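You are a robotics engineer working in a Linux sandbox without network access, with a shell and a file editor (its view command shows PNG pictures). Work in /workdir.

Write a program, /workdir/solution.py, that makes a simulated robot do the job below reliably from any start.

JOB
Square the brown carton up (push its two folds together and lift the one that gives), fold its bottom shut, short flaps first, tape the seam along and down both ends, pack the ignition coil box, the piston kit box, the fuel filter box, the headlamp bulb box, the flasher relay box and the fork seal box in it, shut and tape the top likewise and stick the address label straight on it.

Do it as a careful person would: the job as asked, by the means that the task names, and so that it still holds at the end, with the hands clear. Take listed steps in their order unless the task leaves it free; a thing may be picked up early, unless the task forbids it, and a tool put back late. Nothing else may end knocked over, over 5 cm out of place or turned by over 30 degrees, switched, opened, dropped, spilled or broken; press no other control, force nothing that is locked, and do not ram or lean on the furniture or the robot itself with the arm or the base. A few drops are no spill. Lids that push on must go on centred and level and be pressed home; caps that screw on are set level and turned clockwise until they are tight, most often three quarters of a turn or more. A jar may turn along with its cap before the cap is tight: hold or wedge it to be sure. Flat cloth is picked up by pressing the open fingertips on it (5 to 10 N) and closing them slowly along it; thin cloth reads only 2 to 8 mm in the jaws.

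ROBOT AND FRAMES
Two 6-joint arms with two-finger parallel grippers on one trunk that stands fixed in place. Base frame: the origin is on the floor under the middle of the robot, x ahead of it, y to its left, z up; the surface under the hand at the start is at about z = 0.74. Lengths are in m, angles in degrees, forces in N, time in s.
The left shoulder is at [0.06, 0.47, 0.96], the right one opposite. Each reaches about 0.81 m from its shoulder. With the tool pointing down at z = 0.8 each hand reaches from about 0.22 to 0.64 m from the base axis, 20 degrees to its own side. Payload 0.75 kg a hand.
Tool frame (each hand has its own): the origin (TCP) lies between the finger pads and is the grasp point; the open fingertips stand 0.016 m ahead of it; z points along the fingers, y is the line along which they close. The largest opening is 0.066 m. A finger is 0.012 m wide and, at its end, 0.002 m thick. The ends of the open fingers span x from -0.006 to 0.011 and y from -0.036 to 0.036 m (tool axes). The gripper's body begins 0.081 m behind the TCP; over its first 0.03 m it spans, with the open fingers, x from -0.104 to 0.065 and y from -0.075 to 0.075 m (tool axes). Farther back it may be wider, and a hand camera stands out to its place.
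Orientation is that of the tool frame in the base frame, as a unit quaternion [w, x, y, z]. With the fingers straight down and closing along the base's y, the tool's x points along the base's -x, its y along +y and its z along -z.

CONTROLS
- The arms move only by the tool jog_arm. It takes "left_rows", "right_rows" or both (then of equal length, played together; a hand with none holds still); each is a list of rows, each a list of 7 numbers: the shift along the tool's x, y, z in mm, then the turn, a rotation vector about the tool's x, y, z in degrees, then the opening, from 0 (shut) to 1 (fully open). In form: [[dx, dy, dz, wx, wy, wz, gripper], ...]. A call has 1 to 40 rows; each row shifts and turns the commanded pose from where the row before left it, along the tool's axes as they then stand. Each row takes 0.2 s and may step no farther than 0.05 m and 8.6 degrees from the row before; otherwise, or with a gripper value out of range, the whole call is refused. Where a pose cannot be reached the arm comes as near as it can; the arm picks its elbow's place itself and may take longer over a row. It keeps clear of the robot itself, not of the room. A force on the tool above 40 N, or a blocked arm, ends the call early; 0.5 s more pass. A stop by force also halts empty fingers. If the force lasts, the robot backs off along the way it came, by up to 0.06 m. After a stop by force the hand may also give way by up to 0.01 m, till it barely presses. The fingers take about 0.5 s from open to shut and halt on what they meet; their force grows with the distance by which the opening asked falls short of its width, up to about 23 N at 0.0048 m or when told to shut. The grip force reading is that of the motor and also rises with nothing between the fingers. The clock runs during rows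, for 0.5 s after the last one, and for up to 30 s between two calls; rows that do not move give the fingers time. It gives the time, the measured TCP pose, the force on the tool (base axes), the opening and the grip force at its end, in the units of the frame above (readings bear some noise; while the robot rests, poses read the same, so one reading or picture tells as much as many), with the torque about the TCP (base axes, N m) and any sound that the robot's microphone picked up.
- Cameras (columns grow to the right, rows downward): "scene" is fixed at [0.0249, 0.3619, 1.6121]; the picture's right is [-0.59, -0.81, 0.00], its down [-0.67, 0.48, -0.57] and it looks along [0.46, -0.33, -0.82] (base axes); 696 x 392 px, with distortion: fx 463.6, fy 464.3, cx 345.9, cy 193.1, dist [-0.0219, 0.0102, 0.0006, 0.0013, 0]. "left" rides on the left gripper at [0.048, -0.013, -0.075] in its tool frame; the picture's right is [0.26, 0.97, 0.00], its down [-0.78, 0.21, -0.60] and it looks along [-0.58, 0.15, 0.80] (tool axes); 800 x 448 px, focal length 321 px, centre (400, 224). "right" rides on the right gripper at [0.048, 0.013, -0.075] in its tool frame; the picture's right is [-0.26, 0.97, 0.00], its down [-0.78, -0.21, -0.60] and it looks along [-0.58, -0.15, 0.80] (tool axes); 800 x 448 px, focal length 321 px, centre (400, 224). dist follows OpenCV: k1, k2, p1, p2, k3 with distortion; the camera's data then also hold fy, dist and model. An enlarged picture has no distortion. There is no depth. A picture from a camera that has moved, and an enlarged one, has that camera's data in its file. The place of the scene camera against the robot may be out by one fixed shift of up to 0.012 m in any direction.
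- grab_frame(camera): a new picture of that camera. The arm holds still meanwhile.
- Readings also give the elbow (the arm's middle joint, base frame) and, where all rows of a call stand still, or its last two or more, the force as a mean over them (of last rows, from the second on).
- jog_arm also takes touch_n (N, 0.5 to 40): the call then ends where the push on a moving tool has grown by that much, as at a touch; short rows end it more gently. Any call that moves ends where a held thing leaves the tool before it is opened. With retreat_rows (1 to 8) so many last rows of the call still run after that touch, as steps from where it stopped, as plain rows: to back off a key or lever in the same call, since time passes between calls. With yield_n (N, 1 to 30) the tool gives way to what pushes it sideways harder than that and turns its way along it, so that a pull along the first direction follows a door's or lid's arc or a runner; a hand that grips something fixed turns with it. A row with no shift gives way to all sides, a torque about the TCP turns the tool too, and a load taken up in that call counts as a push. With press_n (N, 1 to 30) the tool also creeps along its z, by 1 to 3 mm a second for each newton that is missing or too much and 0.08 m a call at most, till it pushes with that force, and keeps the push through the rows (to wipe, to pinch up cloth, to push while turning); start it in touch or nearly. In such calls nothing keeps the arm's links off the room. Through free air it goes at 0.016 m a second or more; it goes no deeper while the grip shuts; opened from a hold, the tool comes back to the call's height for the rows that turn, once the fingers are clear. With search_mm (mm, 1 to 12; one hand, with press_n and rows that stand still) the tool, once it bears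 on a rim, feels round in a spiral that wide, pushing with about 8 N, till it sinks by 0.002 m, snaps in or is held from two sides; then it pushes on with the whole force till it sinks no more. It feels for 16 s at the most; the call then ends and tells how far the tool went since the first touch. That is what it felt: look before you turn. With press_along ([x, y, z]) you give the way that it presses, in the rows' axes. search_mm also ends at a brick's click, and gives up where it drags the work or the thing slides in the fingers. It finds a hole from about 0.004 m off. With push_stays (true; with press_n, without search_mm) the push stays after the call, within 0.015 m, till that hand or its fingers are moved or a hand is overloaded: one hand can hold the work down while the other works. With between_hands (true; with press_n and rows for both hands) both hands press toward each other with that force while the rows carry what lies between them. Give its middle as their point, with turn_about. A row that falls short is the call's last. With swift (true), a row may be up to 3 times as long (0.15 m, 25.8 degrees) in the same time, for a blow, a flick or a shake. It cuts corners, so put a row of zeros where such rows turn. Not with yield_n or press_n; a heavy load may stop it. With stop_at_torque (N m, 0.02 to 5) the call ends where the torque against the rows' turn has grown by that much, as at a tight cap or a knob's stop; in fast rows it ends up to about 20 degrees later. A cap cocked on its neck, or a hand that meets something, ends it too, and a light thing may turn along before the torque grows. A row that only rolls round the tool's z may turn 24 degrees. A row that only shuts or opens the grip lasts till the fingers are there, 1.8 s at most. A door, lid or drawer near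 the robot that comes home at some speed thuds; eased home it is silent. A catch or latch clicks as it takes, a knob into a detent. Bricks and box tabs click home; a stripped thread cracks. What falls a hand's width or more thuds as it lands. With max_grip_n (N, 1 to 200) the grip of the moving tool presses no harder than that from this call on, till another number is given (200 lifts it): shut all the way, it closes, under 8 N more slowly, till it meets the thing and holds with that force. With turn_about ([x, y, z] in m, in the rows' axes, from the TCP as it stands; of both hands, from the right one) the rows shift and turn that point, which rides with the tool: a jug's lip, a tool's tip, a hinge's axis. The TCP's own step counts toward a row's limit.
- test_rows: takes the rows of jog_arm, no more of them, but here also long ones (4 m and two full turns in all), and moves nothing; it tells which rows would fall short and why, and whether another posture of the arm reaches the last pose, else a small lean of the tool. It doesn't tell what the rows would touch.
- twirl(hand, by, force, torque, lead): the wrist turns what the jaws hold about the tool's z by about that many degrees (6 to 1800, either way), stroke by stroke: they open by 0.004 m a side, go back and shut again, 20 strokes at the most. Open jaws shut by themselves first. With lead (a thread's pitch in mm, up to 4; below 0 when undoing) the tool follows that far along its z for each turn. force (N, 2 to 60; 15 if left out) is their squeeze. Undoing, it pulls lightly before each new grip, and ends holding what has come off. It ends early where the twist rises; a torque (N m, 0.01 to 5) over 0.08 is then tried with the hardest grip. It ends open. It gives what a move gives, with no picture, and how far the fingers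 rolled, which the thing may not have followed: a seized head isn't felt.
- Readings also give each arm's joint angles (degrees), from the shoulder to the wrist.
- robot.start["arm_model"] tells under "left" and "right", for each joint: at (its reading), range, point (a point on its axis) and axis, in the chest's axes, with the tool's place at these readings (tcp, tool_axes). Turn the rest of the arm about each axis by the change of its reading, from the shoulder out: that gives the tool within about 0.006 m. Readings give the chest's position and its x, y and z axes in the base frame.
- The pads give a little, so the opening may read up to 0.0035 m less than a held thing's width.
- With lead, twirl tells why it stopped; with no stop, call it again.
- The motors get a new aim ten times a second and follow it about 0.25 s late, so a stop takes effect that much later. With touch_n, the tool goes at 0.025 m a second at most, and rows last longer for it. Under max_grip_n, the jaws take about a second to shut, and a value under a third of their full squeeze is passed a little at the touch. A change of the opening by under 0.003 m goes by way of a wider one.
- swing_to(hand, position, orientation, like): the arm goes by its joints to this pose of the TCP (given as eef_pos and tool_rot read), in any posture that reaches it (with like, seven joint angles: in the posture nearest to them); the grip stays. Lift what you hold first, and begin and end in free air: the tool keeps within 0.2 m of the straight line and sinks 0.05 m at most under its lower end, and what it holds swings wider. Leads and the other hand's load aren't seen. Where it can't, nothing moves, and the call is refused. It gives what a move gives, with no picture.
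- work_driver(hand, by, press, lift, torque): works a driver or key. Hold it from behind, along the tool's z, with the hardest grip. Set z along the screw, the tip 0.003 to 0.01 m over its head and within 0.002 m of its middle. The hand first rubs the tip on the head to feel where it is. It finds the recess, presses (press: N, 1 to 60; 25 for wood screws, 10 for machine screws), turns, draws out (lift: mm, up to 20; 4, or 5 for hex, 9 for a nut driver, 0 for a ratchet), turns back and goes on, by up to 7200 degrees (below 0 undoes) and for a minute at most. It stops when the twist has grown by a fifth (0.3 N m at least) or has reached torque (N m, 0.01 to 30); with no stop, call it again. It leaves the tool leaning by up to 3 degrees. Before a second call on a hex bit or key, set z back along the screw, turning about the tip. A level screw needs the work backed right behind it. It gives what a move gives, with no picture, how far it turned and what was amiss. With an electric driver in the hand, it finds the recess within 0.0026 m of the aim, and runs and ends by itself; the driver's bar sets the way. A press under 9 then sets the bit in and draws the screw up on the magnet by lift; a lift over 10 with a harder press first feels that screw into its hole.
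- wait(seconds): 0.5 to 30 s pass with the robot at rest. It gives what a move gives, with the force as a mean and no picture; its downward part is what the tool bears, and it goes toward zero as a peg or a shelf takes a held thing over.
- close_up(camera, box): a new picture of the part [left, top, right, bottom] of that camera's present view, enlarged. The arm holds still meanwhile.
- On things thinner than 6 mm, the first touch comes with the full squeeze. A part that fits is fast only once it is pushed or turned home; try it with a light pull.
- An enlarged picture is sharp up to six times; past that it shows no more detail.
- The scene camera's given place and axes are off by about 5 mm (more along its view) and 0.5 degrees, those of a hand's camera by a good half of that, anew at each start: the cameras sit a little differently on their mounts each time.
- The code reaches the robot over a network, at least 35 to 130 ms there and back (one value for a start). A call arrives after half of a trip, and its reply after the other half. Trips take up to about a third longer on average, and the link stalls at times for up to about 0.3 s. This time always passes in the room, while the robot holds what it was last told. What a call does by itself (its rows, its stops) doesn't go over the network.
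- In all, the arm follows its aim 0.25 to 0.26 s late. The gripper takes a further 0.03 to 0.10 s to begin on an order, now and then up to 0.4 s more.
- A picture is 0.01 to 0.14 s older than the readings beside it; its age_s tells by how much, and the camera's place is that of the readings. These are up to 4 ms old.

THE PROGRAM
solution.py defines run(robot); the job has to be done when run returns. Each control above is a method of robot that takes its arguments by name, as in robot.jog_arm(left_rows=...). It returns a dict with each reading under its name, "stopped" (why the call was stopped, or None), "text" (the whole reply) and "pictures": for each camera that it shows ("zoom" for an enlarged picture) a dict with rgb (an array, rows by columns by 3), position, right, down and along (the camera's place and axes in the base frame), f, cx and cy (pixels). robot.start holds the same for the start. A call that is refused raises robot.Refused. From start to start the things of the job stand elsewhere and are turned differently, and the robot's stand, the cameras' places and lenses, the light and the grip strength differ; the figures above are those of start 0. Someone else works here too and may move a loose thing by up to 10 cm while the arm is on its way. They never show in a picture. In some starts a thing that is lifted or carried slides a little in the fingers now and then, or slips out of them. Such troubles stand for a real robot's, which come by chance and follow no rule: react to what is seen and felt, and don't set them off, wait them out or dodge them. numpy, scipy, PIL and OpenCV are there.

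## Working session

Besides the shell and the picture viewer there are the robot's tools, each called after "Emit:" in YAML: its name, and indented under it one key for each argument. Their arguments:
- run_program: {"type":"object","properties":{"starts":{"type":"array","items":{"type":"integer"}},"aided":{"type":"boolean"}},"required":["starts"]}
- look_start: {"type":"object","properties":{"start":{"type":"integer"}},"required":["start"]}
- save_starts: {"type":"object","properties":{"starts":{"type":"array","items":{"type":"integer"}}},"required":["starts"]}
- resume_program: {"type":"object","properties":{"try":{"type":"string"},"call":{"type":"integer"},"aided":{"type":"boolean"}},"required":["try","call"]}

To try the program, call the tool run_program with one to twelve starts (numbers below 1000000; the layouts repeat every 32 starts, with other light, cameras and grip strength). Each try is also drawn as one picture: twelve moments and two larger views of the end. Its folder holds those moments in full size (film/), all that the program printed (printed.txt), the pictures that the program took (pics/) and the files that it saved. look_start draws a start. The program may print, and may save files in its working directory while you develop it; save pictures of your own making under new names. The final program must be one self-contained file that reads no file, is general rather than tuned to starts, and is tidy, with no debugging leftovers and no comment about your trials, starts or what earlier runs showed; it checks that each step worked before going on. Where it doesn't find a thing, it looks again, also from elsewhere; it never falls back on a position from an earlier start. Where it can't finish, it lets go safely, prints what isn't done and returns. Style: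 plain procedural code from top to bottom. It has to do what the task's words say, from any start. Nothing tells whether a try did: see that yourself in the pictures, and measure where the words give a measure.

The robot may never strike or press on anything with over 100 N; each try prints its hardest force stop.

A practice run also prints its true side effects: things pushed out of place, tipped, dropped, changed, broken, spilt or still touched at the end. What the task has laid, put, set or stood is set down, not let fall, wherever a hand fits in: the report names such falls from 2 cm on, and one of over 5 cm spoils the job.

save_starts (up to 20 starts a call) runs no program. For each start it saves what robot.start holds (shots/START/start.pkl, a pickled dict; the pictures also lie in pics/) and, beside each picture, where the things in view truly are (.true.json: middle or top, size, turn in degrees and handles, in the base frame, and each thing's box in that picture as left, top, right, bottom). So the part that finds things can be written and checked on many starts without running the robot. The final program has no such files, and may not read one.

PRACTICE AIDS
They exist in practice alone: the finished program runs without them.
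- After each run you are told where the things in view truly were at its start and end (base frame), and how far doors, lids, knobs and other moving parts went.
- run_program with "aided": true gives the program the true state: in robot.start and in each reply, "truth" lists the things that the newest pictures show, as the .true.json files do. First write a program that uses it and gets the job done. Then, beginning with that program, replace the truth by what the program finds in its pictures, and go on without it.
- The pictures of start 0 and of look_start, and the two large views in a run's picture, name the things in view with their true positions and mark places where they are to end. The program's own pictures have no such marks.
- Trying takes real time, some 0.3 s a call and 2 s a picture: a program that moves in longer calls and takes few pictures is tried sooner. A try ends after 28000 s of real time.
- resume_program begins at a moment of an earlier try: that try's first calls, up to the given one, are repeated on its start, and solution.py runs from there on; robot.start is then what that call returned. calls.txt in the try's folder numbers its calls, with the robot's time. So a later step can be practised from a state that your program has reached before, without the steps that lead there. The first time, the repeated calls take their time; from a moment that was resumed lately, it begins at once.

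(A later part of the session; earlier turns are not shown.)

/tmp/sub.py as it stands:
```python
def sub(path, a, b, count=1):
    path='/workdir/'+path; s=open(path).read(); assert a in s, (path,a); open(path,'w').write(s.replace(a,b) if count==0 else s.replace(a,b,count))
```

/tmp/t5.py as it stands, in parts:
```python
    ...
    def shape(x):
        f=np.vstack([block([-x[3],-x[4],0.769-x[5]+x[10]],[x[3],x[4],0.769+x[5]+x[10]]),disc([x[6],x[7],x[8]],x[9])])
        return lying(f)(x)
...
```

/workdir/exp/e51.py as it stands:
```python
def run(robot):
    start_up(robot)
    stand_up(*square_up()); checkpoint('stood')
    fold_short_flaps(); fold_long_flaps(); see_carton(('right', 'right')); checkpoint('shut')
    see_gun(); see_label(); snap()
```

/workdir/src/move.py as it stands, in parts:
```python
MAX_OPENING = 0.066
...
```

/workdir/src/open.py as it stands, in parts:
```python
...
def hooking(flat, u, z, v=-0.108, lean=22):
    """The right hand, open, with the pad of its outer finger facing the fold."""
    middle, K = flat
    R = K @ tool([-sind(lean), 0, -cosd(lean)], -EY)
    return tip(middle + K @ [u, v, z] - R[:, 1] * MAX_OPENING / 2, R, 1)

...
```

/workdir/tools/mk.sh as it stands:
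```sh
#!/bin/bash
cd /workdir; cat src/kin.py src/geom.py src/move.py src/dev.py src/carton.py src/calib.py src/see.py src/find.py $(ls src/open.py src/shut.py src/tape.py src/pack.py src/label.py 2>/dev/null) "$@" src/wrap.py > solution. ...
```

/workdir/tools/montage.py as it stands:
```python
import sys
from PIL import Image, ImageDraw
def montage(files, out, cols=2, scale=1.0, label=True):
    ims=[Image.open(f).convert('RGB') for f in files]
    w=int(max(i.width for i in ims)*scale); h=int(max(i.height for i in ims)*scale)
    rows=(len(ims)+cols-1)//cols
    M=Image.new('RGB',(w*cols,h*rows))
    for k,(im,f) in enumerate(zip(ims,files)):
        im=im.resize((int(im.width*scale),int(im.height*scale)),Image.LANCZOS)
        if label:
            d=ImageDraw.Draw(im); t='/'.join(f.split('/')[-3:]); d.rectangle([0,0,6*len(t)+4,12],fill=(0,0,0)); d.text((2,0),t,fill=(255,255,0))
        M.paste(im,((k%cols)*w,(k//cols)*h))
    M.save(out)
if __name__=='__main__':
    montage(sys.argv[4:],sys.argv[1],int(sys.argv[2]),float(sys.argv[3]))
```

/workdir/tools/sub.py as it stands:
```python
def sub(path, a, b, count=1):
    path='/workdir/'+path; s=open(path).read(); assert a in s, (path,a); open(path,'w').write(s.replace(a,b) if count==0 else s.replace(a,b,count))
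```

```bash
cd /workdir && python3 - <<'E'
exec(open('tools/sub.py').read())
sub('src/open.py', "[u, v, z] - R[:, 1] * MAX_OPENING / 2, R, 1)", "[u, v, z] + R[:, 1] * MAX_OPENING / 2, R, 1)")
E
tools/mk.sh exp/e51.py; tools/m.sh 3 4 17 12 2>&1 | grep -v 'q5\|test line\|body.: 0' | tail -30; cat tools/m.sh tools/lg.sh
```

```text
WARN call 55 {'left table': 0} | fold_past_square move(left=pinning(flat, -0.115, -0.011, 0), speed=0.03)
WARN call 56 {'left table': 0} | fold_past_square move(right=[fold_at(flat, angle) for angle in np.linspace(90, 138, 10)
WARN call 74 {'right right': -2} | fold_short_flap move(**{hand: pad(-20), other: around}, speed=0.08)
WARN call 75 {'right right': -2} | fold_short_flap move(**{other: [holding] * 4})
mock ok, t=366
WARN call 55 {'left table': -1} | fold_past_square move(left=pinning(flat, -0.115, -0.011, 0), speed=0.03)
WARN call 56 {'left table': -1} | fold_past_square move(right=[fold_at(flat, angle) for angle in np.linspace(90, 138, 10)
WARN call 75 {'right right': -2} | fold_short_flap move(**{hand: pad(-20), other: around}, speed=0.08)
WARN call 76 {'right right': -2} | fold_short_flap move(**{other: [holding] * 4})
mock ok, t=369
WARN call 55 {'left table': -1} | fold_past_square move(left=pinning(flat, -0.115, -0.011, 0), speed=0.03)
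WARN call 56 {'left table': -1} | fold_past_square move(right=[fold_at(flat, angle) for angle in np.linspace(90, 138, 10)
WARN call 74 {'right right': -2} | fold_short_flap move(**{hand: pad(-20), other: around}, speed=0.08)
WARN call 75 {'right right': -2} | fold_short_flap move(**{other: [holding] * 4})
mock ok, t=366
WARN call 75 {'right right': -1} | fold_short_flap move(**{hand: pad(-20), other: around}, speed=0.08)
WARN call 76 {'right right': -1} | fold_short_flap move(**{other: [holding] * 4})
mock ok, t=375
#!/bin/bash
for s in "$@"; do python3 /workdir/tools/mock.py $s 2>&1 | grep -E "WARN|mock ok|Error|test line" | awk '/^WARN/{k=$0; sub(/^WARN call [0-9]+ /,"",k); sub(/\|.*/,"",k); gsub(/[-0-9]/,"",k); if(seen[k]++>=2) next} {print}' | cut -c1-420; done
#!/bin/bash
awk '/SOUND/{s=s" "$4$5$6; next} {print $0, s; s=""}' /workdir/runs/$1/log.txt | grep -v "${2:-@@@}" | cut -c1-${3:-170}
```

Emit:
run_program:
  starts: [3,17,4,12]
  aided: true

```text
start 3: the program ran to its end; ended at 605 s after 347 calls; force stops 0; side effects: post carton back bottom is still touched; post carton front bottom is still touched; picture: runs/077_start3/film.png
truly, at the start (base frame, m): brown carton middle [0.426, 0.034, 0.742], turned -91.0 degrees; ignition coil box middle [0.537, 0.35, 0.764], turned -94.0 degrees; brown carton inside top [0.382, 0.035, 0.818], turned -91.0 degrees; piston kit box middle [0.353, 0.382, 0.765], turned -92.0 degrees; fuel filter box middle [0.444, 0.37, 0.762], turned -99.0 degrees; headlamp bulb box middle [0.433, 0.26, 0.763], turned -93.0 degrees; flasher relay box middle [0.526, 0.241, 0.763], turned -100.0 degrees; fork seal box middle [0.342, 0.276, 0.756], turned -98.0 degrees; address label middle [0.415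, -0.481, 0.815], turned -84.0 degrees; brown carton back bottom flap middle [0.334, -0.113, 0.751], turned to 0.0 degrees (shut 90.0, open 0.0); brown carton right bottom flap middle [0.337, -0.149, 0.744], turned to -0.0 degrees (shut 90.0, open 0.0); brown carton front bottom flap middle [0.338, 0.036, 0.742], turned to 0.0 degrees (shut 90.0, open 0.0); brown carton left bottom flap middle [0.342, 0.071, 0.748], turned to 0.0 degrees (shut 90.0, open 0.0); brown carton back wall middle [0.423, -0.116, 0.751], turned to 178.0 degrees (shut 90.0, open 0.0); order tray middle [0.438, 0.315, 0.746], turned -96.0 degrees; new pad pin middle [0.537, 0.508, 0.766], turned 35.0 degrees
truly, at the end (base frame, m): brown carton middle [0.439, 0.001, 0.866], turned 150.0 degrees; ignition coil box middle [0.537, 0.35, 0.764], turned -94.0 degrees; brown carton inside top [0.4, -0.066, 0.911], turned 150.0 degrees; fuel filter box middle [0.444, 0.37, 0.762], turned -99.0 degrees; headlamp bulb box middle [0.433, 0.26, 0.763], turned -93.0 degrees; flasher relay box middle [0.526, 0.241, 0.763], turned -100.0 degrees; fork seal box middle [0.342, 0.276, 0.756], turned -98.0 degrees; address label middle [0.415, -0.481, 0.815], turned -84.0 degrees; brown carton right bottom flap middle [0.333, -0.028, 0.913], turned to 90.0 degrees (shut 90.0, open 0.0); brown carton right wall middle [0.301, -0.008, 0.866], turned to 87.7 degrees (shut 90.0, open 0.0); brown carton back bottom flap middle [0.376, -0.096, 0.917], turned to 90.3 degrees (shut 90.0, open 0.0); brown carton front bottom flap middle [0.42, -0.032, 0.917], turned to 90.3 degrees (shut 90.0, open 0.0); brown carton back wall middle [0.356, -0.129, 0.866], turned to 92.3 degrees (shut 90.0, open 0.0); brown carton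 left bottom flap middle [0.462, -0.1, 0.913], turned to 90.0 degrees (shut 90.0, open 0.0); brown carton right top flap middle [0.301, -0.008, 0.781], turned to 0.6 degrees (shut 90.0, open 0.0); brown carton front top flap middle [0.438, -0.001, 0.778], turned to 2.0 degrees (shut 90.0, open 0.0)
truly, parts that move: brown carton back bottom flap turns from 90 (shut) to 0 (open) degrees: 0 at the start, -9.1 to 90.3 on the way, 90.3 at the end; brown carton right bottom flap turns from 90 (shut) to 0 (open) degrees: -0 at the start, -0.1 to 128.2 on the way, 90 at the end; brown carton front bottom flap turns from 90 (shut) to 0 (open) degrees: 0 at the start, -7.6 to 90.5 on the way, 90.3 at the end; brown carton left bottom flap turns from 90 (shut) to 0 (open) degrees: 0 at the start, 0 to 132.7 on the way, 90 at the end; brown carton back wall turns from 90 (shut) to 0 (open) degrees: 178 at the start, 46.6 to 178 on the way, 92.3 at the end; brown carton left wall turns from 90 (shut) to 0 (open) degrees: 2 at the start, 2 to 133.4 on the way, 87.7 at the end; brown carton left top flap turns from 90 (shut) to 0 (open) degrees: 0 at the start, -0.3 to 0 on the way, -0.3 at the end; brown carton front top flap turns from 90 (shut) to 0 (open) degrees: 0 at the start, -0.2 to 2 on the way, 2 at the end

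start 17: the program ran to its end; ended at 503 s after 252 calls; force stops 0; side effects: none; picture: runs/077_start17/film.png
truly, at the start (base frame, m): brown carton middle [0.46, 0.05, 0.742], turned -90.0 degrees; ignition coil box middle [0.329, 0.421, 0.764], turned 1.0 degrees; brown carton inside top [0.415, 0.05, 0.818], turned -90.0 degrees; piston kit box middle [0.312, 0.234, 0.765], turned 3.0 degrees; fuel filter box middle [0.317, 0.326, 0.762], turned -4.0 degrees; headlamp bulb box middle [0.427, 0.324, 0.763], turned 2.0 degrees; flasher relay box middle [0.439, 0.419, 0.763], turned -5.0 degrees; fork seal box middle [0.418, 0.232, 0.756], turned -3.0 degrees; address label middle [0.411, -0.466, 0.815], turned -88.0 degrees; order tray middle [0.372, 0.325, 0.746], turned -1.0 degrees; brown carton back bottom flap middle [0.371, -0.1, 0.751], turned to 0.0 degrees (shut 90.0, open 0.0); brown carton front bottom flap middle [0.371, 0.05, 0.742], turned to 0.0 degrees (shut 90.0, open 0.0); new pad pin middle [0.537, 0.508, 0.766], turned 35.0 degrees; brown carton left bottom flap middle [0.375, 0.085, 0.748], turned to 0.0 degrees (shut 90.0, open 0.0); brown carton back wall middle [0.46, -0.1, 0.751], turned to 178.0 degrees (shut 90.0, open 0.0); new brake pad middle [0.6, 0.485, 0.783], turned -90.0 degrees
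truly, at the end (base frame, m): brown carton middle [0.498, 0.049, 0.742], turned -91.0 degrees; ignition coil box middle [0.329, 0.421, 0.764], turned 1.0 degrees; brown carton inside top [0.454, 0.05, 0.819], turned -91.0 degrees; piston kit box middle [0.312, 0.234, 0.765], turned 3.0 degrees; headlamp bulb box middle [0.427, 0.324, 0.763], turned 2.0 degrees; flasher relay box middle [0.439, 0.419, 0.763], turned -5.0 degrees; fork seal box middle [0.418, 0.232, 0.756], turned -3.0 degrees; address label middle [0.411, -0.466, 0.815], turned -88.0 degrees; brown carton back bottom flap middle [0.407, -0.1, 0.751], turned to -0.1 degrees (shut 90.0, open 0.0); brown carton back wall middle [0.496, -0.101, 0.751], turned to 178.0 degrees (shut 90.0, open 0.0); red tape gun middle [0.46, -0.279, 0.769], turned -7.0 degrees; brown carton left bottom flap middle [0.414, 0.085, 0.748], turned to -0.1 degrees (shut 90.0, open 0.0); order tray middle [0.372, 0.325, 0.746], turned -1.0 degrees; brown carton front bottom flap middle [0.41, 0.05, 0.742], turned to -0.1 degrees (shut 90.0, open 0.0); brown carton left wall middle [0.499, 0.084, 0.748], turned to 2.0 degrees (shut 90.0, open 0.0); brown carton back top flap middle [0.585, -0.102, 0.751], turned to 0.0 degrees (shut 90.0, open 0.0)
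truly, parts that move: brown carton back bottom flap turns from 90 (shut) to 0 (open) degrees: 0 at the start, -7.8 to 0 on the way, -0.1 at the end; brown carton front bottom flap turns from 90 (shut) to 0 (open) degrees: 0 at the start, -8.3 to 0.2 on the way, -0.1 at the end; brown carton left bottom flap turns from 90 (shut) to 0 (open) degrees: 0 at the start, -0.1 to 8.4 on the way, -0.1 at the end; brown carton back wall turns from 90 (shut) to 0 (open) degrees: 178 at the start, 178 to 178 on the way, 178 at the end; brown carton left wall turns from 90 (shut) to 0 (open) degrees: 2 at the start, 2 to 2 on the way, 2 at the end; brown carton left top flap turns from 90 (shut) to 0 (open) degrees: 0 at the start, -0.2 to 0 on the way, -0.2 at the end; brown carton back top flap turns from 90 (shut) to 0 (open) degrees: 0 at the start, 0 to 0 on the way, 0 at the end; brown carton front top flap turns from 90 (shut) to 0 (open) degrees: 0 at the start, 0 to 0.6 on the way, 0.6 at the end
crashed Trouble('the flat carton does not open')

start 4: the program ran to its end; ended at 440 s after 240 calls; force stops 0; side effects: post carton back bottom is still touched; post carton front bottom is still touched; picture: runs/077_start4/film.png
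truly, at the start (base frame, m): brown carton middle [0.435, 0.054, 0.742], turned -103.0 degrees; ignition coil box middle [0.588, 0.358, 0.764], turned -87.0 degrees; brown carton inside top [0.391, 0.064, 0.818], turned -103.0 degrees; piston kit box middle [0.401, 0.369, 0.765], turned -85.0 degrees; fuel filter box middle [0.493, 0.367, 0.762], turned -92.0 degrees; headlamp bulb box middle [0.494, 0.257, 0.763], turned -86.0 degrees; flasher relay box middle [0.589, 0.248, 0.763], turned -93.0 degrees; fork seal box middle [0.402, 0.263, 0.756], turned -91.0 degrees; address label middle [0.55, -0.464, 0.815], turned -94.0 degrees; order tray middle [0.494, 0.312, 0.746], turned -89.0 degrees; brown carton back bottom flap middle [0.315, -0.072, 0.751], turned to 0.0 degrees (shut 90.0, open 0.0); new pad pin middle [0.537, 0.508, 0.766], turned 35.0 degrees; brown carton back wall middle [0.402, -0.092, 0.751], turned to 178.0 degrees (shut 90.0, open 0.0); brown carton front bottom flap middle [0.348, 0.074, 0.742], turned to 0.0 degrees (shut 90.0, open 0.0); brown carton left bottom flap middle [0.36, 0.107, 0.748], turned to 0.0 degrees (shut 90.0, open 0.0); new brake pad middle [0.6, 0.485, 0.783], turned -90.0 degrees
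truly, at the end (base frame, m): brown carton middle [0.434, 0.005, 0.866], turned 148.0 degrees; ignition coil box middle [0.588, 0.358, 0.764], turned -87.0 degrees; brown carton inside top [0.394, -0.061, 0.911], turned 148.0 degrees; piston kit box middle [0.401, 0.369, 0.765], turned -85.0 degrees; fuel filter box middle [0.493, 0.367, 0.762], turned -92.0 degrees; headlamp bulb box middle [0.494, 0.257, 0.763], turned -86.0 degrees; flasher relay box middle [0.589, 0.248, 0.763], turned -93.0 degrees; fork seal box middle [0.402, 0.263, 0.756], turned -91.0 degrees; address label middle [0.55, -0.464, 0.815], turned -94.0 degrees; brown carton right bottom flap middle [0.329, -0.022, 0.913], turned to 90.0 degrees (shut 90.0, open 0.0); brown carton front bottom flap middle [0.414, -0.028, 0.917], turned to 90.3 degrees (shut 90.0, open 0.0); brown carton right wall middle [0.297, -0.001, 0.866], turned to 88.8 degrees (shut 90.0, open 0.0); brown carton back bottom flap middle [0.371, -0.092, 0.917], turned to 90.3 degrees (shut 90.0, open 0.0); brown carton back wall middle [0.351, -0.125, 0.866], turned to 91.2 degrees (shut 90.0, open 0.0); brown carton left bottom flap middle [0.456, -0.098, 0.913], turned to 90.0 degrees (shut 90.0, open 0.0); brown carton right top flap middle [0.297, -0.001, 0.781], turned to -0.0 degrees (shut 90.0, open 0.0)
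truly, parts that move: brown carton back bottom flap turns from 90 (shut) to 0 (open) degrees: 0 at the start, -1.7 to 90.3 on the way, 90.3 at the end; brown carton back wall turns from 90 (shut) to 0 (open) degrees: 178 at the start, 45 to 178 on the way, 91.2 at the end; brown carton front bottom flap turns from 90 (shut) to 0 (open) degrees: 0 at the start, -0.3 to 90.5 on the way, 90.3 at the end; brown carton left bottom flap turns from 90 (shut) to 0 (open) degrees: 0 at the start, 0 to 131.4 on the way, 90 at the end; brown carton left wall turns from 90 (shut) to 0 (open) degrees: 2 at the start, 2 to 91 on the way, 88.8 at the end; brown carton left top flap turns from 90 (shut) to 0 (open) degrees: 0 at the start, 0 to 0 on the way, 0 at the end; brown carton front top flap turns from 90 (shut) to 0 (open) degrees: 0 at the start, 0 to 0 on the way, 0 at the end; brown carton back top flap turns from 90 (shut) to 0 (open) degrees: 0 at the start, -0.2 to 0 on the way, -0.2 at the end

start 12: the program ran to its end; ended at 433 s after 239 calls; force stops 0; side effects: post carton back bottom is still touched; post carton front bottom is still touched; picture: runs/077_start12/film.png
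truly, at the start (base frame, m): brown carton middle [0.463, -0.002, 0.742], turned -100.0 degrees; ignition coil box middle [0.57, 0.303, 0.764], turned -88.0 degrees; brown carton inside top [0.419, 0.006, 0.818], turned -100.0 degrees; piston kit box middle [0.383, 0.316, 0.765], turned -86.0 degrees; fuel filter box middle [0.475, 0.313, 0.762], turned -93.0 degrees; headlamp bulb box middle [0.475, 0.203, 0.763], turned -87.0 degrees; flasher relay box middle [0.57, 0.193, 0.763], turned -94.0 degrees; fork seal box middle [0.383, 0.21, 0.756], turned -92.0 degrees; address label middle [0.484, -0.515, 0.815], turned -90.0 degrees; brown carton back bottom flap middle [0.349, -0.134, 0.751], turned to 0.0 degrees (shut 90.0, open 0.0); brown carton back wall middle [0.437, -0.15, 0.751], turned to 178.0 degrees (shut 90.0, open 0.0); brown carton front bottom flap middle [0.376, 0.013, 0.742], turned to 0.0 degrees (shut 90.0, open 0.0); brown carton left bottom flap middle [0.386, 0.047, 0.748], turned to 0.0 degrees (shut 90.0, open 0.0); brown carton left wall middle [0.469, 0.032, 0.748], turned to 2.0 degrees (shut 90.0, open 0.0); brown carton back top flap middle [0.524, -0.165, 0.751], turned to 0.0 degrees (shut 90.0, open 0.0); order tray middle [0.475, 0.258, 0.746], turned -90.0 degrees
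truly, at the end (base frame, m): brown carton middle [0.42, 0.01, 0.866], turned 154.0 degrees; ignition coil box middle [0.569, 0.31, 0.764], turned -87.0 degrees; brown carton inside top [0.385, -0.059, 0.911], turned 154.0 degrees; piston kit box middle [0.382, 0.321, 0.765], turned -85.0 degrees; fuel filter box middle [0.474, 0.319, 0.762], turned -92.0 degrees; headlamp bulb box middle [0.476, 0.21, 0.763], turned -87.0 degrees; flasher relay box middle [0.571, 0.2, 0.763], turned -93.0 degrees; fork seal box middle [0.384, 0.215, 0.756], turned -91.0 degrees; address label middle [0.484, -0.515, 0.815], turned -90.0 degrees; brown carton right bottom flap middle [0.317, -0.026, 0.913], turned to 90.0 degrees (shut 90.0, open 0.0); brown carton front bottom flap middle [0.403, -0.024, 0.917], turned to 90.3 degrees (shut 90.0, open 0.0); brown carton right wall middle [0.283, -0.008, 0.866], turned to 88.0 degrees (shut 90.0, open 0.0); brown carton back bottom flap middle [0.364, -0.091, 0.917], turned to 90.3 degrees (shut 90.0, open 0.0); brown carton back wall middle [0.347, -0.126, 0.866], turned to 92.0 degrees (shut 90.0, open 0.0); brown carton left bottom flap middle [0.45, -0.09, 0.913], turned to 90.0 degrees (shut 90.0, open 0.0); brown carton right top flap middle [0.283, -0.008, 0.781], turned to -0.0 degrees (shut 90.0, open 0.0)
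truly, parts that move: brown carton back bottom flap turns from 90 (shut) to 0 (open) degrees: 0 at the start, -3.1 to 90.3 on the way, 90.3 at the end; brown carton back wall turns from 90 (shut) to 0 (open) degrees: 178 at the start, 48.6 to 178 on the way, 92 at the end; brown carton front bottom flap turns from 90 (shut) to 0 (open) degrees: 0 at the start, -1.4 to 90.4 on the way, 90.3 at the end; brown carton left bottom flap turns from 90 (shut) to 0 (open) degrees: 0 at the start, 0 to 131.6 on the way, 90 at the end; brown carton left wall turns from 90 (shut) to 0 (open) degrees: 2 at the start, 2 to 88.5 on the way, 88.1 at the end; brown carton back top flap turns from 90 (shut) to 0 (open) degrees: 0 at the start, 0 to 0.1 on the way, 0.1 at the end; brown carton left top flap turns from 90 (shut) to 0 (open) degrees: 0 at the start, 0 to 1.2 on the way, 1.2 at the end; brown carton front top flap turns from 90 (shut) to 0 (open) degrees: 0 at the start, 0 to 0 on the way, 0 at the end
```

```bash
cd /workdir; tools/lg.sh 077_start17 @@@ 200; echo; tools/lg.sh 077_start3 'fold \|left [0-9]\|right [0-9]' 200
```

```text
158 calibrated [15, 176, 182, 125, 122, 127, 207, 220, 169, 127, 167, 136, 1, 180, 157, 175, 124, 194, 192, 175, 163, 131, 200, 176] [[0.1, -0.4, -0.4, -1.4, -1.7, -0.3], [-0.8, -0.6, -0.4, 1.4, 0.2, 
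158 stock fla (11,-4,0.0) tra (12,-1,-1.0) tap (3,-2,1.0) lab (6,-8,0.0) pis (9,-1,-1.0) fue (10,-0,-2.0) fla (11,-1,-1.0) hea (11,-1,0.0) ign (10,0,-1.0) for (9,-3,-3.0) 
158 CHECKPOINT calibrated call 77 
183 locate flat carton 1.11 0.89 (6,-6,-1.0) 
190 READS right [-7.0, -7.5, 22.2] stretch 0.433 
193 slid l e[1 -2 5] F[7 -5 -15] w0 r e[0 3 7] F[9 6 -21] w0 ([0.481, 0.049, 0.742], -91.0, 0) rw2 
209 locate flat carton 1.22 0.92 (7,-6,-0.5) 
222 felt down left 4.1 
226 felt down right 5.4 
233 pinned l e[0 -10 15] F[2 -1 -10] w0 r e[-1 1 1] F[2 1 -3] w66 ([0.487, 0.045, 0.742], -90.0, 0) rw2 
240 lifted l e[2 -7 14] F[2 -1 -8] w0 r e[-2 0 0] F[1 1 1] w66 ([0.497, 0.062, 0.742], -92.0, 0) rw2 
256 sheared l e[4 -5 13] F[4 -5 -11] w0 r e[0 2 0] F[0 -1 0] w66 ([0.499, 0.059, 0.742], -92.0, 0) rw2 
277 tube 0.96 [  0.506   0.056 -92.61   84.58 ] off (7,-3,-0.6) shear 88 
292 locate flat carton 1.26 0.97 (6,-6,-1.5) 
303 slid l e[0 0 0] F[0 -2 -8] w0 r e[-1 -1 3] F[3 4 -15] w0 ([0.48, 0.056, 0.742], -89.0, 0)  
319 locate flat carton 1.27 0.96 (6,-6,-1.5) 
335 felt down left -0.6 
340 felt down right 0.7 
346 pinned l e[0 -11 16] F[3 -2 -10] w0 r e[1 2 1] F[1 0 -2] w66 ([0.485, 0.053, 0.742], -89.0, 0)  
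353 lifted l e[1 -10 13] F[2 0 -8] w0 r e[-1 1 1] F[2 1 0] w66 ([0.495, 0.054, 0.742], -90.0, 0)  
369 sheared l e[3 -7 12] F[3 -3 -10] w0 r e[-1 3 2] F[1 0 -1] w66 ([0.495, 0.053, 0.742], -90.0, 0)  
389 tube 0.96 [  0.503   0.05  -90.68   83.92 ] off (8,-3,-0.7) shear 88 
402 locate flat carton 1.58 0.95 (7,-8,-0.9) 
416 slid l e[-1 -1 1] F[-1 -1 -7] w0 r e[0 0 3] F[3 4 -13] w0 ([0.48, 0.053, 0.742], -90.0, 0)  
432 locate flat carton 1.28 0.96 (7,-8,-0.9) 
448 felt down left -0.7 
453 felt down right 0.7 
459 pinned l e[0 -11 16] F[2 -1 -10] w0 r e[0 0 1] F[1 1 1] w66 ([0.485, 0.049, 0.742], -89.0, 0)  
465 lifted l e[2 -9 13] F[1 0 -7] w0 r e[-1 1 1] F[3 2 1] w66 ([0.498, 0.049, 0.742], -91.0, 0)  
481 sheared l e[6 -7 13] F[1 -2 -8] w0 r e[-1 1 0] F[1 1 0] w66 ([0.498, 0.049, 0.742], -91.0, 0)  
503 tube 0.95 [  0.506   0.042 -91.63   83.72 ] off (8,-7,-0.6) shear 88 
503 CRASH Trouble('the flat carton does not open') [('run', 1406), ('square_up', 1090)] 

149 calibrated [10, 98, 102, 89, 76, 81, 118, 128, 146, 112, 89, 80, 0, 263, 164, 157, 175, 199, 198, 187, 130, 146, 241, 195] [[-0.0, -0.0, 0.1, -0.0, -0.4, 0.7], [-1.0, -0.2, 0.1, 2.7, -0.0, 0.5]] [
149 stock fla (2,-0,1.0) tra (2,-2,0.0) tap (-4,-1,0.0) lab (1,-2,0.0) pis (1,-3,2.0) fue (1,-3,1.0) fla (1,-1,0.0) hea (0,0,-1.0) ign (1,-1,0.0) for (-0,-1,0.0) 
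149 CHECKPOINT calibrated call 77 
172 locate flat carton 1.33 0.98 (-0,-4,0.8) 
182 slid l e[1 1 0] F[4 -3 -9] w0 r e[-1 2 2] F[3 1 -11] w0 ([0.491, 0.035, 0.742], -93.0, 0) rw2 
197 locate flat carton 1.22 0.98 (0,-4,-0.5) 
215 READS right [-8.5, -8.3, 21.2] stretch 0.357 
222 pinned l e[2 -10 15] F[-1 3 -10] w0 r e[-1 0 0] F[0 0 1] w66 ([0.496, 0.032, 0.742], -93.0, 0) rw2 
228 lifted l e[3 -13 20] F[3 -1 -11] w0 r e[-1 2 -1] F[0 -1 3] w66 None rw2 
244 sheared l e[6 -8 20] F[3 -3 -13] w0 r e[1 2 2] F[-2 -3 -1] w66 None  
260 tube 0.96 [  0.506   0.032 -93.5    85.78 ] off (-0,-2,0.5) shear 88 
268 locate flat carton 1.49 0.98 (0,-1,0.0) 
281 slid l e[1 2 0] F[-2 0 -5] w0 r e[1 1 2] F[0 1 -9] w0 None  
297 locate flat carton 1.23 0.98 (-12,-3,2.9) 
311 felt down left -0.4 
322 pinned l e[4 -9 15] F[-1 2 -9] w0 r e[1 2 0] F[0 -1 -1] w66 None  
328 lifted l e[4 -13 20] F[-1 2 -10] w0 r e[-1 2 0] F[0 -1 0] w66 None  
343 sheared l e[7 -8 19] F[0 0 -13] w0 r e[1 3 1] F[-1 -3 2] w66 None  
362 tube 0.97 [  0.493   0.032 -89.92   87.22 ] off (0,-3,0.1) shear 88 
370 locate flat carton 1.53 0.98 (-1,-1,-0.2) 
382 felt down left -0.7 
392 pinned l e[2 -6 8] F[-1 2 -4] w0 r e[0 1 0] F[-1 -1 0] w66 None  
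398 lifted l e[2 -7 13] F[-2 3 -6] w0 r e[1 -3 -3] F[-1 0 3] w66 None rb1 
413 sheared l e[7 -5 12] F[-1 1 -9] w0 r e[2 0 1] F[-2 -2 0] w66 None rb2 bb-1 
432 tube 0.93 [  0.503   0.045 -88.36    0.14 ] off (-0,-3,0.6) shear 2 
442 pinch l e[2 -2 3] F[-3 3 0] w66 r e[1 2 1] F[-1 -1 0] w2 ([0.502, 0.048, 0.742], -88.0, 1) rb1 rw87 
450 down l e[2 -2 5] F[-3 3 0] w66 r e[-1 2 3] F[0 -1 -4] w2 ([0.436, 0.013, 0.866], 146.0, 90) rb1 rw87 
453 CHECKPOINT stood call 248 
461 carton 0.97 [  0.392  -0.05  145.86    3.17    1.14    0.      3.78    1.86 ] off (2,-1,-0.1) shear 3 rb1 
474 stopped left hand out of reach, approached as far as the arm can: row 5 (row 5: the arm can't take that pose from this posture; short by 0.003 m and 2.0 degre 
487 holding l e[1 0 0] F[0 0 1] w0 r e[-1 -1 -2] F[-1 -1 4] w2 ([0.435, 0.011, 0.866], 147.0, 90) rb1 rw87 
497 folded l e[-7 -1 -3] F[0 -1 -2] w0 r e[5 -7 -2] F[-1 1 3] w2 ([0.436, 0.005, 0.866], 149.0, 90) rb128 rw87 bb-1 
501 released l e[-1 0 -2] F[-1 1 3] w0 r e[0 -1 1] F[1 1 -1] w46 ([0.435, 0.006, 0.866], 149.0, 90) rb73 rw87 
509 carton 0.97 [  0.396  -0.059 148.11    2.96   66.64   -0.42    3.78    1.14 ] off (3,-1,-0.9) shear 3 rb73 
519 holding l e[-1 -1 -1] F[-1 2 4] w66 r e[0 0 -1] F[-2 -1 2] w0 ([0.436, 0.003, 0.866], 149.0, 90) lb3 rw87 rb73 
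529 folded l e[-1 -3 -1] F[-1 2 4] w66 r e[10 -9 -2] F[0 -1 -2] w0 ([0.434, 0.001, 0.868], 150.0, 90) lb132 rw87 rb73 
532 released l e[-1 0 -2] F[0 0 0] w66 r e[2 1 1] F[-1 -1 -1] w0 ([0.44, -0.002, 0.866], 149.0, 90) rw87 lb76 rb73 
540 carton 0.97 [  0.4    -0.067 148.5     0.71   61.      0.     70.      1.5  ] off (3,-1,-0.5) shear 2 rb73 lb76 
551 shorts down l e[0 0 1] F[-1 1 1] w0 r e[-3 0 -1] F[1 0 -5] w60 ([0.44, -0.002, 0.866], 149.0, 90) rb88 lb91 rw87 
565 out l e[0 1 -1] F[1 -1 -9] w0 r e[-1 3 -1] F[-1 -2 2] w26 ([0.437, -0.002, 0.866], 150.0, 90) rb90 fb90 rw87 lb90 
584 held l e[-1 2 0] F[5 -8 -24] w40 r e[2 -1 -4] F[-4 -4 2] w0 ([0.438, -0.001, 0.866], 150.0, 90) rb90 rw87 bb90 fb90 lb90 
593 carton 0.98 [  0.396  -0.062 149.07    0.35   90.     90.78   90.42   90.   ] off (-2,2,-0.9) shear 2 rb90 bb90 fb90 lb90 
593 CHECKPOINT shut call 337 
598 locate tape gun 1.87 0.98 (-2,1,0.2) 
604 locate label 2.1 0.95 (-1,1,0.3) 
```

```bash
cd /workdir && tools/lg.sh 077_start4 'fold \|left [0-9]\|right [0-9]' 200;  echo; tools/lg.sh 077_start12 'fold \|left [0-9]\|right [0-9]' 200
```

```text
155 calibrated [22, 160, 223, 169, 143, 129, 189, 167, 175, 89, 132, 152, 50, 212, 235, 243, 122, 235, 225, 236, 233, 142, 180, 142] [[1.2, -0.5, -0.0, -2.6, 1.3, 2.1], [1.0, -0.3, 0.0, -2.1, -0.4, -0
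155 stock fla (1,-1,1.0) tra (-0,2,-1.0) tap (-2,1,0.0) lab (5,-2,0.0) pis (-2,4,1.0) fue (0,2,0.0) fla (2,1,1.0) hea (-0,1,0.0) ign (1,5,-1.0) for (-1,2,1.0) 
155 CHECKPOINT calibrated call 77 
178 locate flat carton 1.2 0.94 (0,-0,0.8) 
189 slid l e[4 5 2] F[2 -2 -10] w0 r e[-1 4 4] F[5 2 -13] w0 None rw2 
205 locate flat carton 1.28 0.92 (67,-1,9.9) 
230 pinned l e[2 -4 8] F[-1 2 -4] w0 r e[-2 0 -2] F[0 0 4] w66 None rw2 
236 lifted l e[2 -9 13] F[1 0 -8] w0 r e[1 -4 -4] F[-1 1 7] w66 ([0.496, 0.057, 0.742], -94.0, 0) rb1 rw12 
252 sheared l e[8 -4 13] F[0 -1 -9] w0 r e[2 1 1] F[-1 -1 1] w66 ([0.499, 0.064, 0.742], -93.0, 0) rb2 rw135 
274 tube 0.89 [  0.498   0.064 -92.58   -0.64 ] off (-1,-0,0.4) shear -0 
285 pinch l e[0 1 4] F[2 -1 -5] w66 r e[0 2 0] F[-1 -1 -1] w2 ([0.499, 0.064, 0.742], -93.0, 0) bb1 rb1 rw90 
293 down l e[1 1 5] F[2 -2 -7] w66 r e[-2 3 4] F[1 0 -5] w2 ([0.435, 0.014, 0.866], 146.0, 90) rb1 rw88 
297 CHECKPOINT stood call 145 
305 carton 0.97 [  0.392  -0.049 145.5     1.61    2.22   -0.72    2.64    3.   ] off (1,-0,-0.5) shear 1 rb1 
313 holding l e[0 -1 -1] F[0 1 1] w0 r e[-3 1 -2] F[-1 -1 3] w2 ([0.43, 0.015, 0.867], 146.0, 90) rb1 rw90 
324 folded l e[-6 -1 -4] F[-1 1 -1] w0 r e[1 -2 -2] F[0 0 2] w2 ([0.436, 0.009, 0.866], 147.0, 90) rb129 rw87 
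329 released l e[-1 -1 0] F[-1 2 2] w0 r e[-2 2 -1] F[0 0 1] w46 ([0.436, 0.009, 0.866], 147.0, 90) rb73 rw87 
336 carton 0.94 [  0.392  -0.053 147.      1.61   63.22    1.5     1.5    -0.36 ] off (1,0,0.0) shear 2 rb73 
347 holding l e[-4 -3 -2] F[1 -1 0] w66 r e[0 1 -1] F[-1 -1 3] w0 ([0.435, 0.008, 0.866], 148.0, 90) lb3 rw87 rb73 
357 folded l e[-2 -5 -1] F[-1 3 -1] w66 r e[8 -8 -1] F[0 -1 -3] w0 ([0.432, 0.005, 0.867], 147.0, 90) lb131 rw89 rb73 
361 released l e[-1 -1 -1] F[0 0 0] w66 r e[0 2 1] F[-1 -1 1] w0 ([0.436, 0.002, 0.866], 148.0, 90) lb75 rw88 rb73 
369 carton 0.96 [  0.396  -0.061 147.      0.86   64.     -0.72   70.      1.14 ] off (2,2,-1.0) shear 1 rb73 lb75 
380 shorts down l e[0 0 0] F[-1 2 -2] w0 r e[-3 0 -3] F[-1 -2 -2] w60 ([0.435, 0.002, 0.866], 148.0, 90) rb92 lb92 rw88 
395 out l e[1 2 0] F[-1 0 -10] w0 r e[-2 3 0] F[0 -1 1] w27 ([0.433, 0.003, 0.866], 148.0, 90) rb90 fb90 rw88 lb90 
415 held l e[0 2 -1] F[3 -6 -23] w40 r e[-4 2 -3] F[-1 -2 4] w0 ([0.434, 0.004, 0.866], 148.0, 90) rb90 fb90 rw88 bb90 lb90 
428 carton 0.98 [  0.392  -0.057 148.14   -0.64   91.14   89.22   90.     90.78 ] off (0,3,0.1) shear 1 rb90 fb90 bb90 lb90 
428 CHECKPOINT shut call 230 
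432 locate tape gun 1.74 0.98 (-1,1,0.8) 
439 locate label 2.12 0.85 (2,1,-0.5) 

151 calibrated [42, 169, 219, 181, 154, 162, 288, 271, 245, 136, 179, 160, 7, 194, 279, 252, 119, 229, 246, 228, 195, 162, 185, 151] [[-0.0, 0.3, -0.3, -1.8, -1.8, 1.9], [-0.0, 0.4, -0.4, -2.0, 1.3, -
151 stock fla (1,-9,0.0) tra (5,-8,0.0) tap (-5,-5,0.0) lab (-4,-5,0.0) pis (6,-5,0.0) fue (6,-6,-1.0) fla (5,-6,0.0) hea (4,-5,-1.0) ign (6,-6,-2.0) for (5,-5,-2.0) 
151 CHECKPOINT calibrated call 77 
176 locate flat carton 1.0 0.99 (-0,-10,-1.2) 
187 slid l e[0 2 0] F[3 -2 -7] w0 r e[-2 1 1] F[3 1 -8] w0 None rw2 
201 locate flat carton 1.07 0.97 (35,2,9.0) 
216 felt down left -1.1 
220 READS right [-11.2, -7.8, 22.3] stretch 0.345 
225 pinned l e[1 -4 8] F[0 1 -4] w0 r e[0 1 1] F[0 0 -3] w66 None rw2 
231 lifted l e[0 -7 13] F[1 0 -5] w0 r e[-1 -2 -2] F[-1 -1 8] w66 ([0.49, 0.015, 0.742], -91.0, 0) rb1 rw12 
246 sheared l e[5 -4 13] F[2 -3 -6] w0 r e[1 0 1] F[-1 -1 -1] w66 ([0.495, 0.028, 0.744], -89.0, 1) rb3 rw131 bb-1 
263 tube 0.92 [  0.496   0.021 -89.68    4.72 ] off (1,-7,-0.7) shear 5 
274 pinch l e[0 -1 7] F[2 -1 -3] w66 r e[0 0 0] F[0 0 -1] w2 ([0.495, 0.029, 0.742], -89.0, 0) rb1 rw84 
281 down l e[0 -1 9] F[1 -1 -4] w66 r e[-2 3 4] F[0 -1 -5] w2 ([0.435, 0.018, 0.866], 147.0, 90) rb1 rw84 
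284 CHECKPOINT stood call 143 
293 carton 0.92 [  0.39  -0.05 146.64   5.47   3.     0.42   2.28   0.72] off (3,-8,-0.4) shear 6 rb1 
314 holding l e[-1 0 1] F[1 -3 -3] w0 r e[-1 0 -2] F[-2 -1 3] w2 ([0.426, 0.018, 0.866], 150.0, 90) rb1 rw86 lt1 
325 folded l e[-9 -1 -1] F[0 0 -5] w0 r e[4 -6 -2] F[-3 0 3] w2 ([0.426, 0.011, 0.866], 152.0, 90) rb123 rw87 bb-3 
329 released l e[-1 0 1] F[1 -1 -2] w0 r e[-2 1 -1] F[-1 -1 2] w46 ([0.425, 0.012, 0.866], 152.0, 90) rb70 rw87 bb-1 
336 carton 0.92 [  0.39   -0.058 149.82    1.36   63.88   -2.28    1.5    -1.14 ] off (4,-5,-2.2) shear 3 bb-1 rb70 
347 holding l e[-4 -1 0] F[1 -1 0] w66 r e[0 -1 0] F[-1 -1 1] w0 ([0.426, 0.011, 0.866], 152.0, 90) lb2 rw86 rb70 
357 folded l e[-4 -3 0] F[1 0 2] w66 r e[9 -11 -1] F[0 -1 -3] w0 ([0.423, 0.008, 0.868], 152.0, 90) lb131 rw88 rb70 lt1 
361 released l e[-1 1 1] F[1 -2 -2] w66 r e[1 -1 2] F[0 0 -2] w0 ([0.424, 0.006, 0.866], 153.0, 90) rw87 lb75 rb70 bb-1 
369 carton 0.92 [  0.39   -0.064 149.82    1.36   62.14   -2.28   70.      0.36 ] off (4,-4,-3.2) shear 3 bb-1 rb70 lb75 
380 shorts down l e[0 1 2] F[1 -2 -2] w0 r e[-3 0 -2] F[0 -1 -3] w60 ([0.423, 0.006, 0.867], 152.0, 90) bb-1 fb-1 rb91 lb92 rw87 
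395 out l e[0 2 0] F[0 0 -11] w0 r e[-1 1 0] F[2 2 -1] w26 ([0.419, 0.008, 0.866], 154.0, 90) rb90 fb90 rw88 lb90 
414 held l e[-2 3 0] F[5 -8 -24] w40 r e[-2 0 -3] F[-1 -1 1] w0 ([0.42, 0.009, 0.866], 154.0, 90) rb90 fb90 rw88 bb90 lb90 
422 carton 0.98 [  0.384  -0.059 152.07    0.04   90.42   87.78   90.36   91.14 ] off (0,-2,-1.9) shear 2 rb90 fb90 bb90 lb90 
422 CHECKPOINT shut call 229 
427 locate tape gun 1.76 0.98 (-4,-4,-0.4) 
433 locate label 2.12 0.95 (-4,-6,-0.4) 
```

```bash
cd /workdir && grep -h "felt down\|READS" runs/077_start{17,3,4,12}/log.txt | tr '\n' ';'; ls runs/077_start3 runs/077_start17 | tr '\n' ' '; python3 tools/montage.py view/a.png 2 1.0 runs/077_start17/s001_lifted.jpg runs/077_start3/s001_lifted.jpg runs/077_start3/s005_lifted.jpg runs/077_start4/s001_lifted.jpg
```

```text
190 READS right [-7.0, -7.5, 22.2] stretch 0.433;222 felt down left 4.1;226 felt down right 5.4;335 felt down left -0.6;340 felt down right 0.7;448 felt down left -0.7;453 felt down right 0.7;211 felt down left 0.2;215 READS right [-8.5, -8.3, 21.2] stretch 0.357;216 felt down right 1.2;311 felt down left -0.4;316 felt down right 0.9;382 felt down left -0.7;387 felt down right 0.5;219 felt down left 1.5;223 felt down right 2.6;216 felt down left -1.1;220 READS right [-11.2, -7.8, 22.3] stretch 0.345;220 felt down right 0.1;runs/077_start17: calls.txt ck_calibrated.pkl film film.png log.txt pics printed.txt s001_lifted.jpg s002_sheared.jpg s003_lifted.jpg s004_sheared.jpg s005_lifted.jpg s006_sheared.jpg solution.py views.pkl  runs/077_start3: calls.txt ck_calibrated.pkl ck_shut.pkl ck_stood.pkl film film.png log.txt pics printed.txt s001_lifted.jpg s002_sheared.jpg s003_lifted.jpg s004_sheared.jpg s005_lifted.jpg s006_sheared.jpg s007_holding.jpg s008_folded.jpg s009_holding.jpg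 s010_folded.jpg s011_shorts_down.jpg s012_out.jpg s013_held.jpg s014_.jpg solution.py views.pkl 
```

View /workdir/view/a.png

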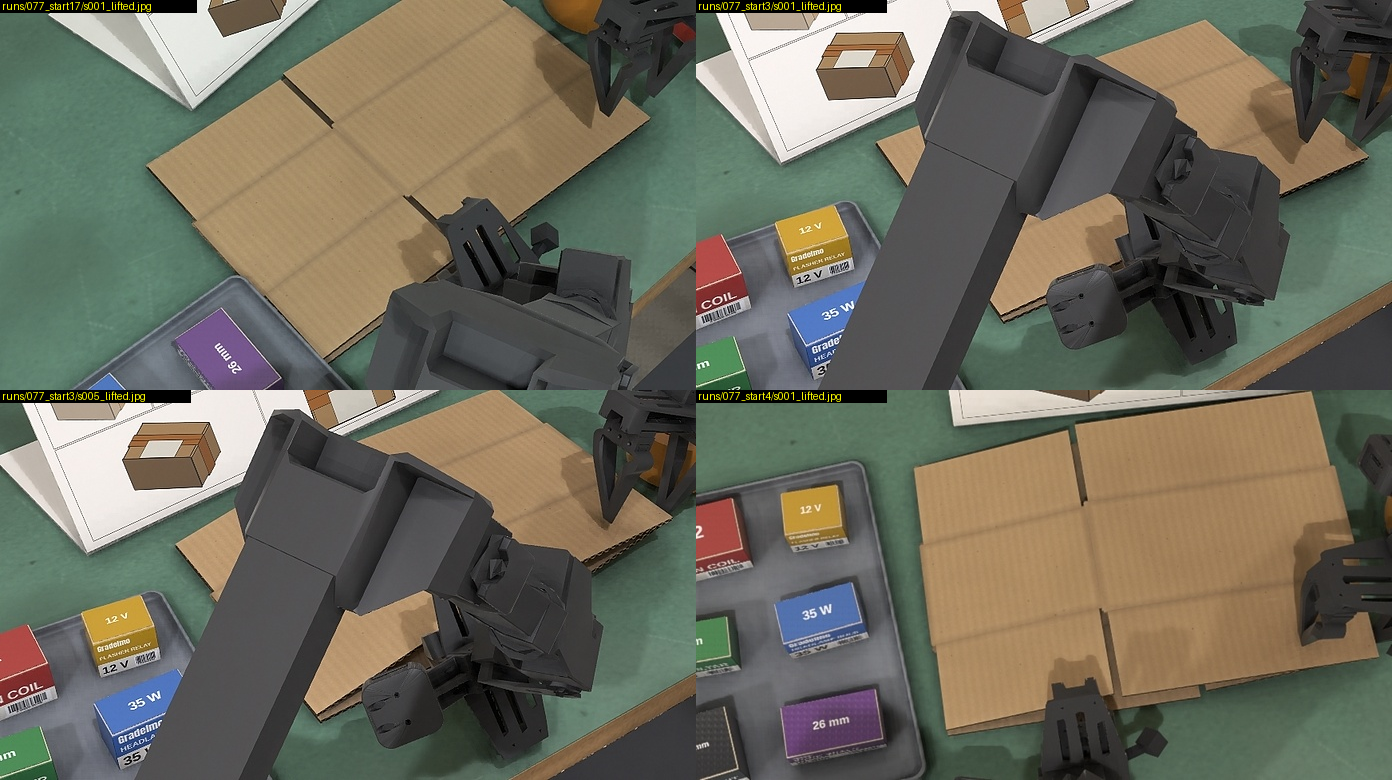

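```bash
cd /workdir && python3 - <<'E'
import cv2, numpy as np
a=cv2.imread('runs/077_start4/s001_lifted.jpg'); b=cv2.imread('runs/077_start17/s001_lifted.jpg'); c=cv2.imread('runs/077_start12/s001_lifted.jpg')
print(a.shape)
H,W=a.shape[:2]; k=W/696
f=lambda im,x,y: cv2.resize(im[int((y-60)*k):int((y+60)*k), int((x-80)*k):int((x+80)*k)], (640,480), interpolation=cv2.INTER_CUBIC)
cv2.imwrite('view/a.png', np.hstack([f(a,385,310), f(b,470,220)]))
E
grep -n "pinn\|lift_fold" -r runs/059_start3/solution.py | head; grep -n "def square_up" -A32 runs/059_start3/solution.py | head -70
```

```text
(390, 696, 3)
```

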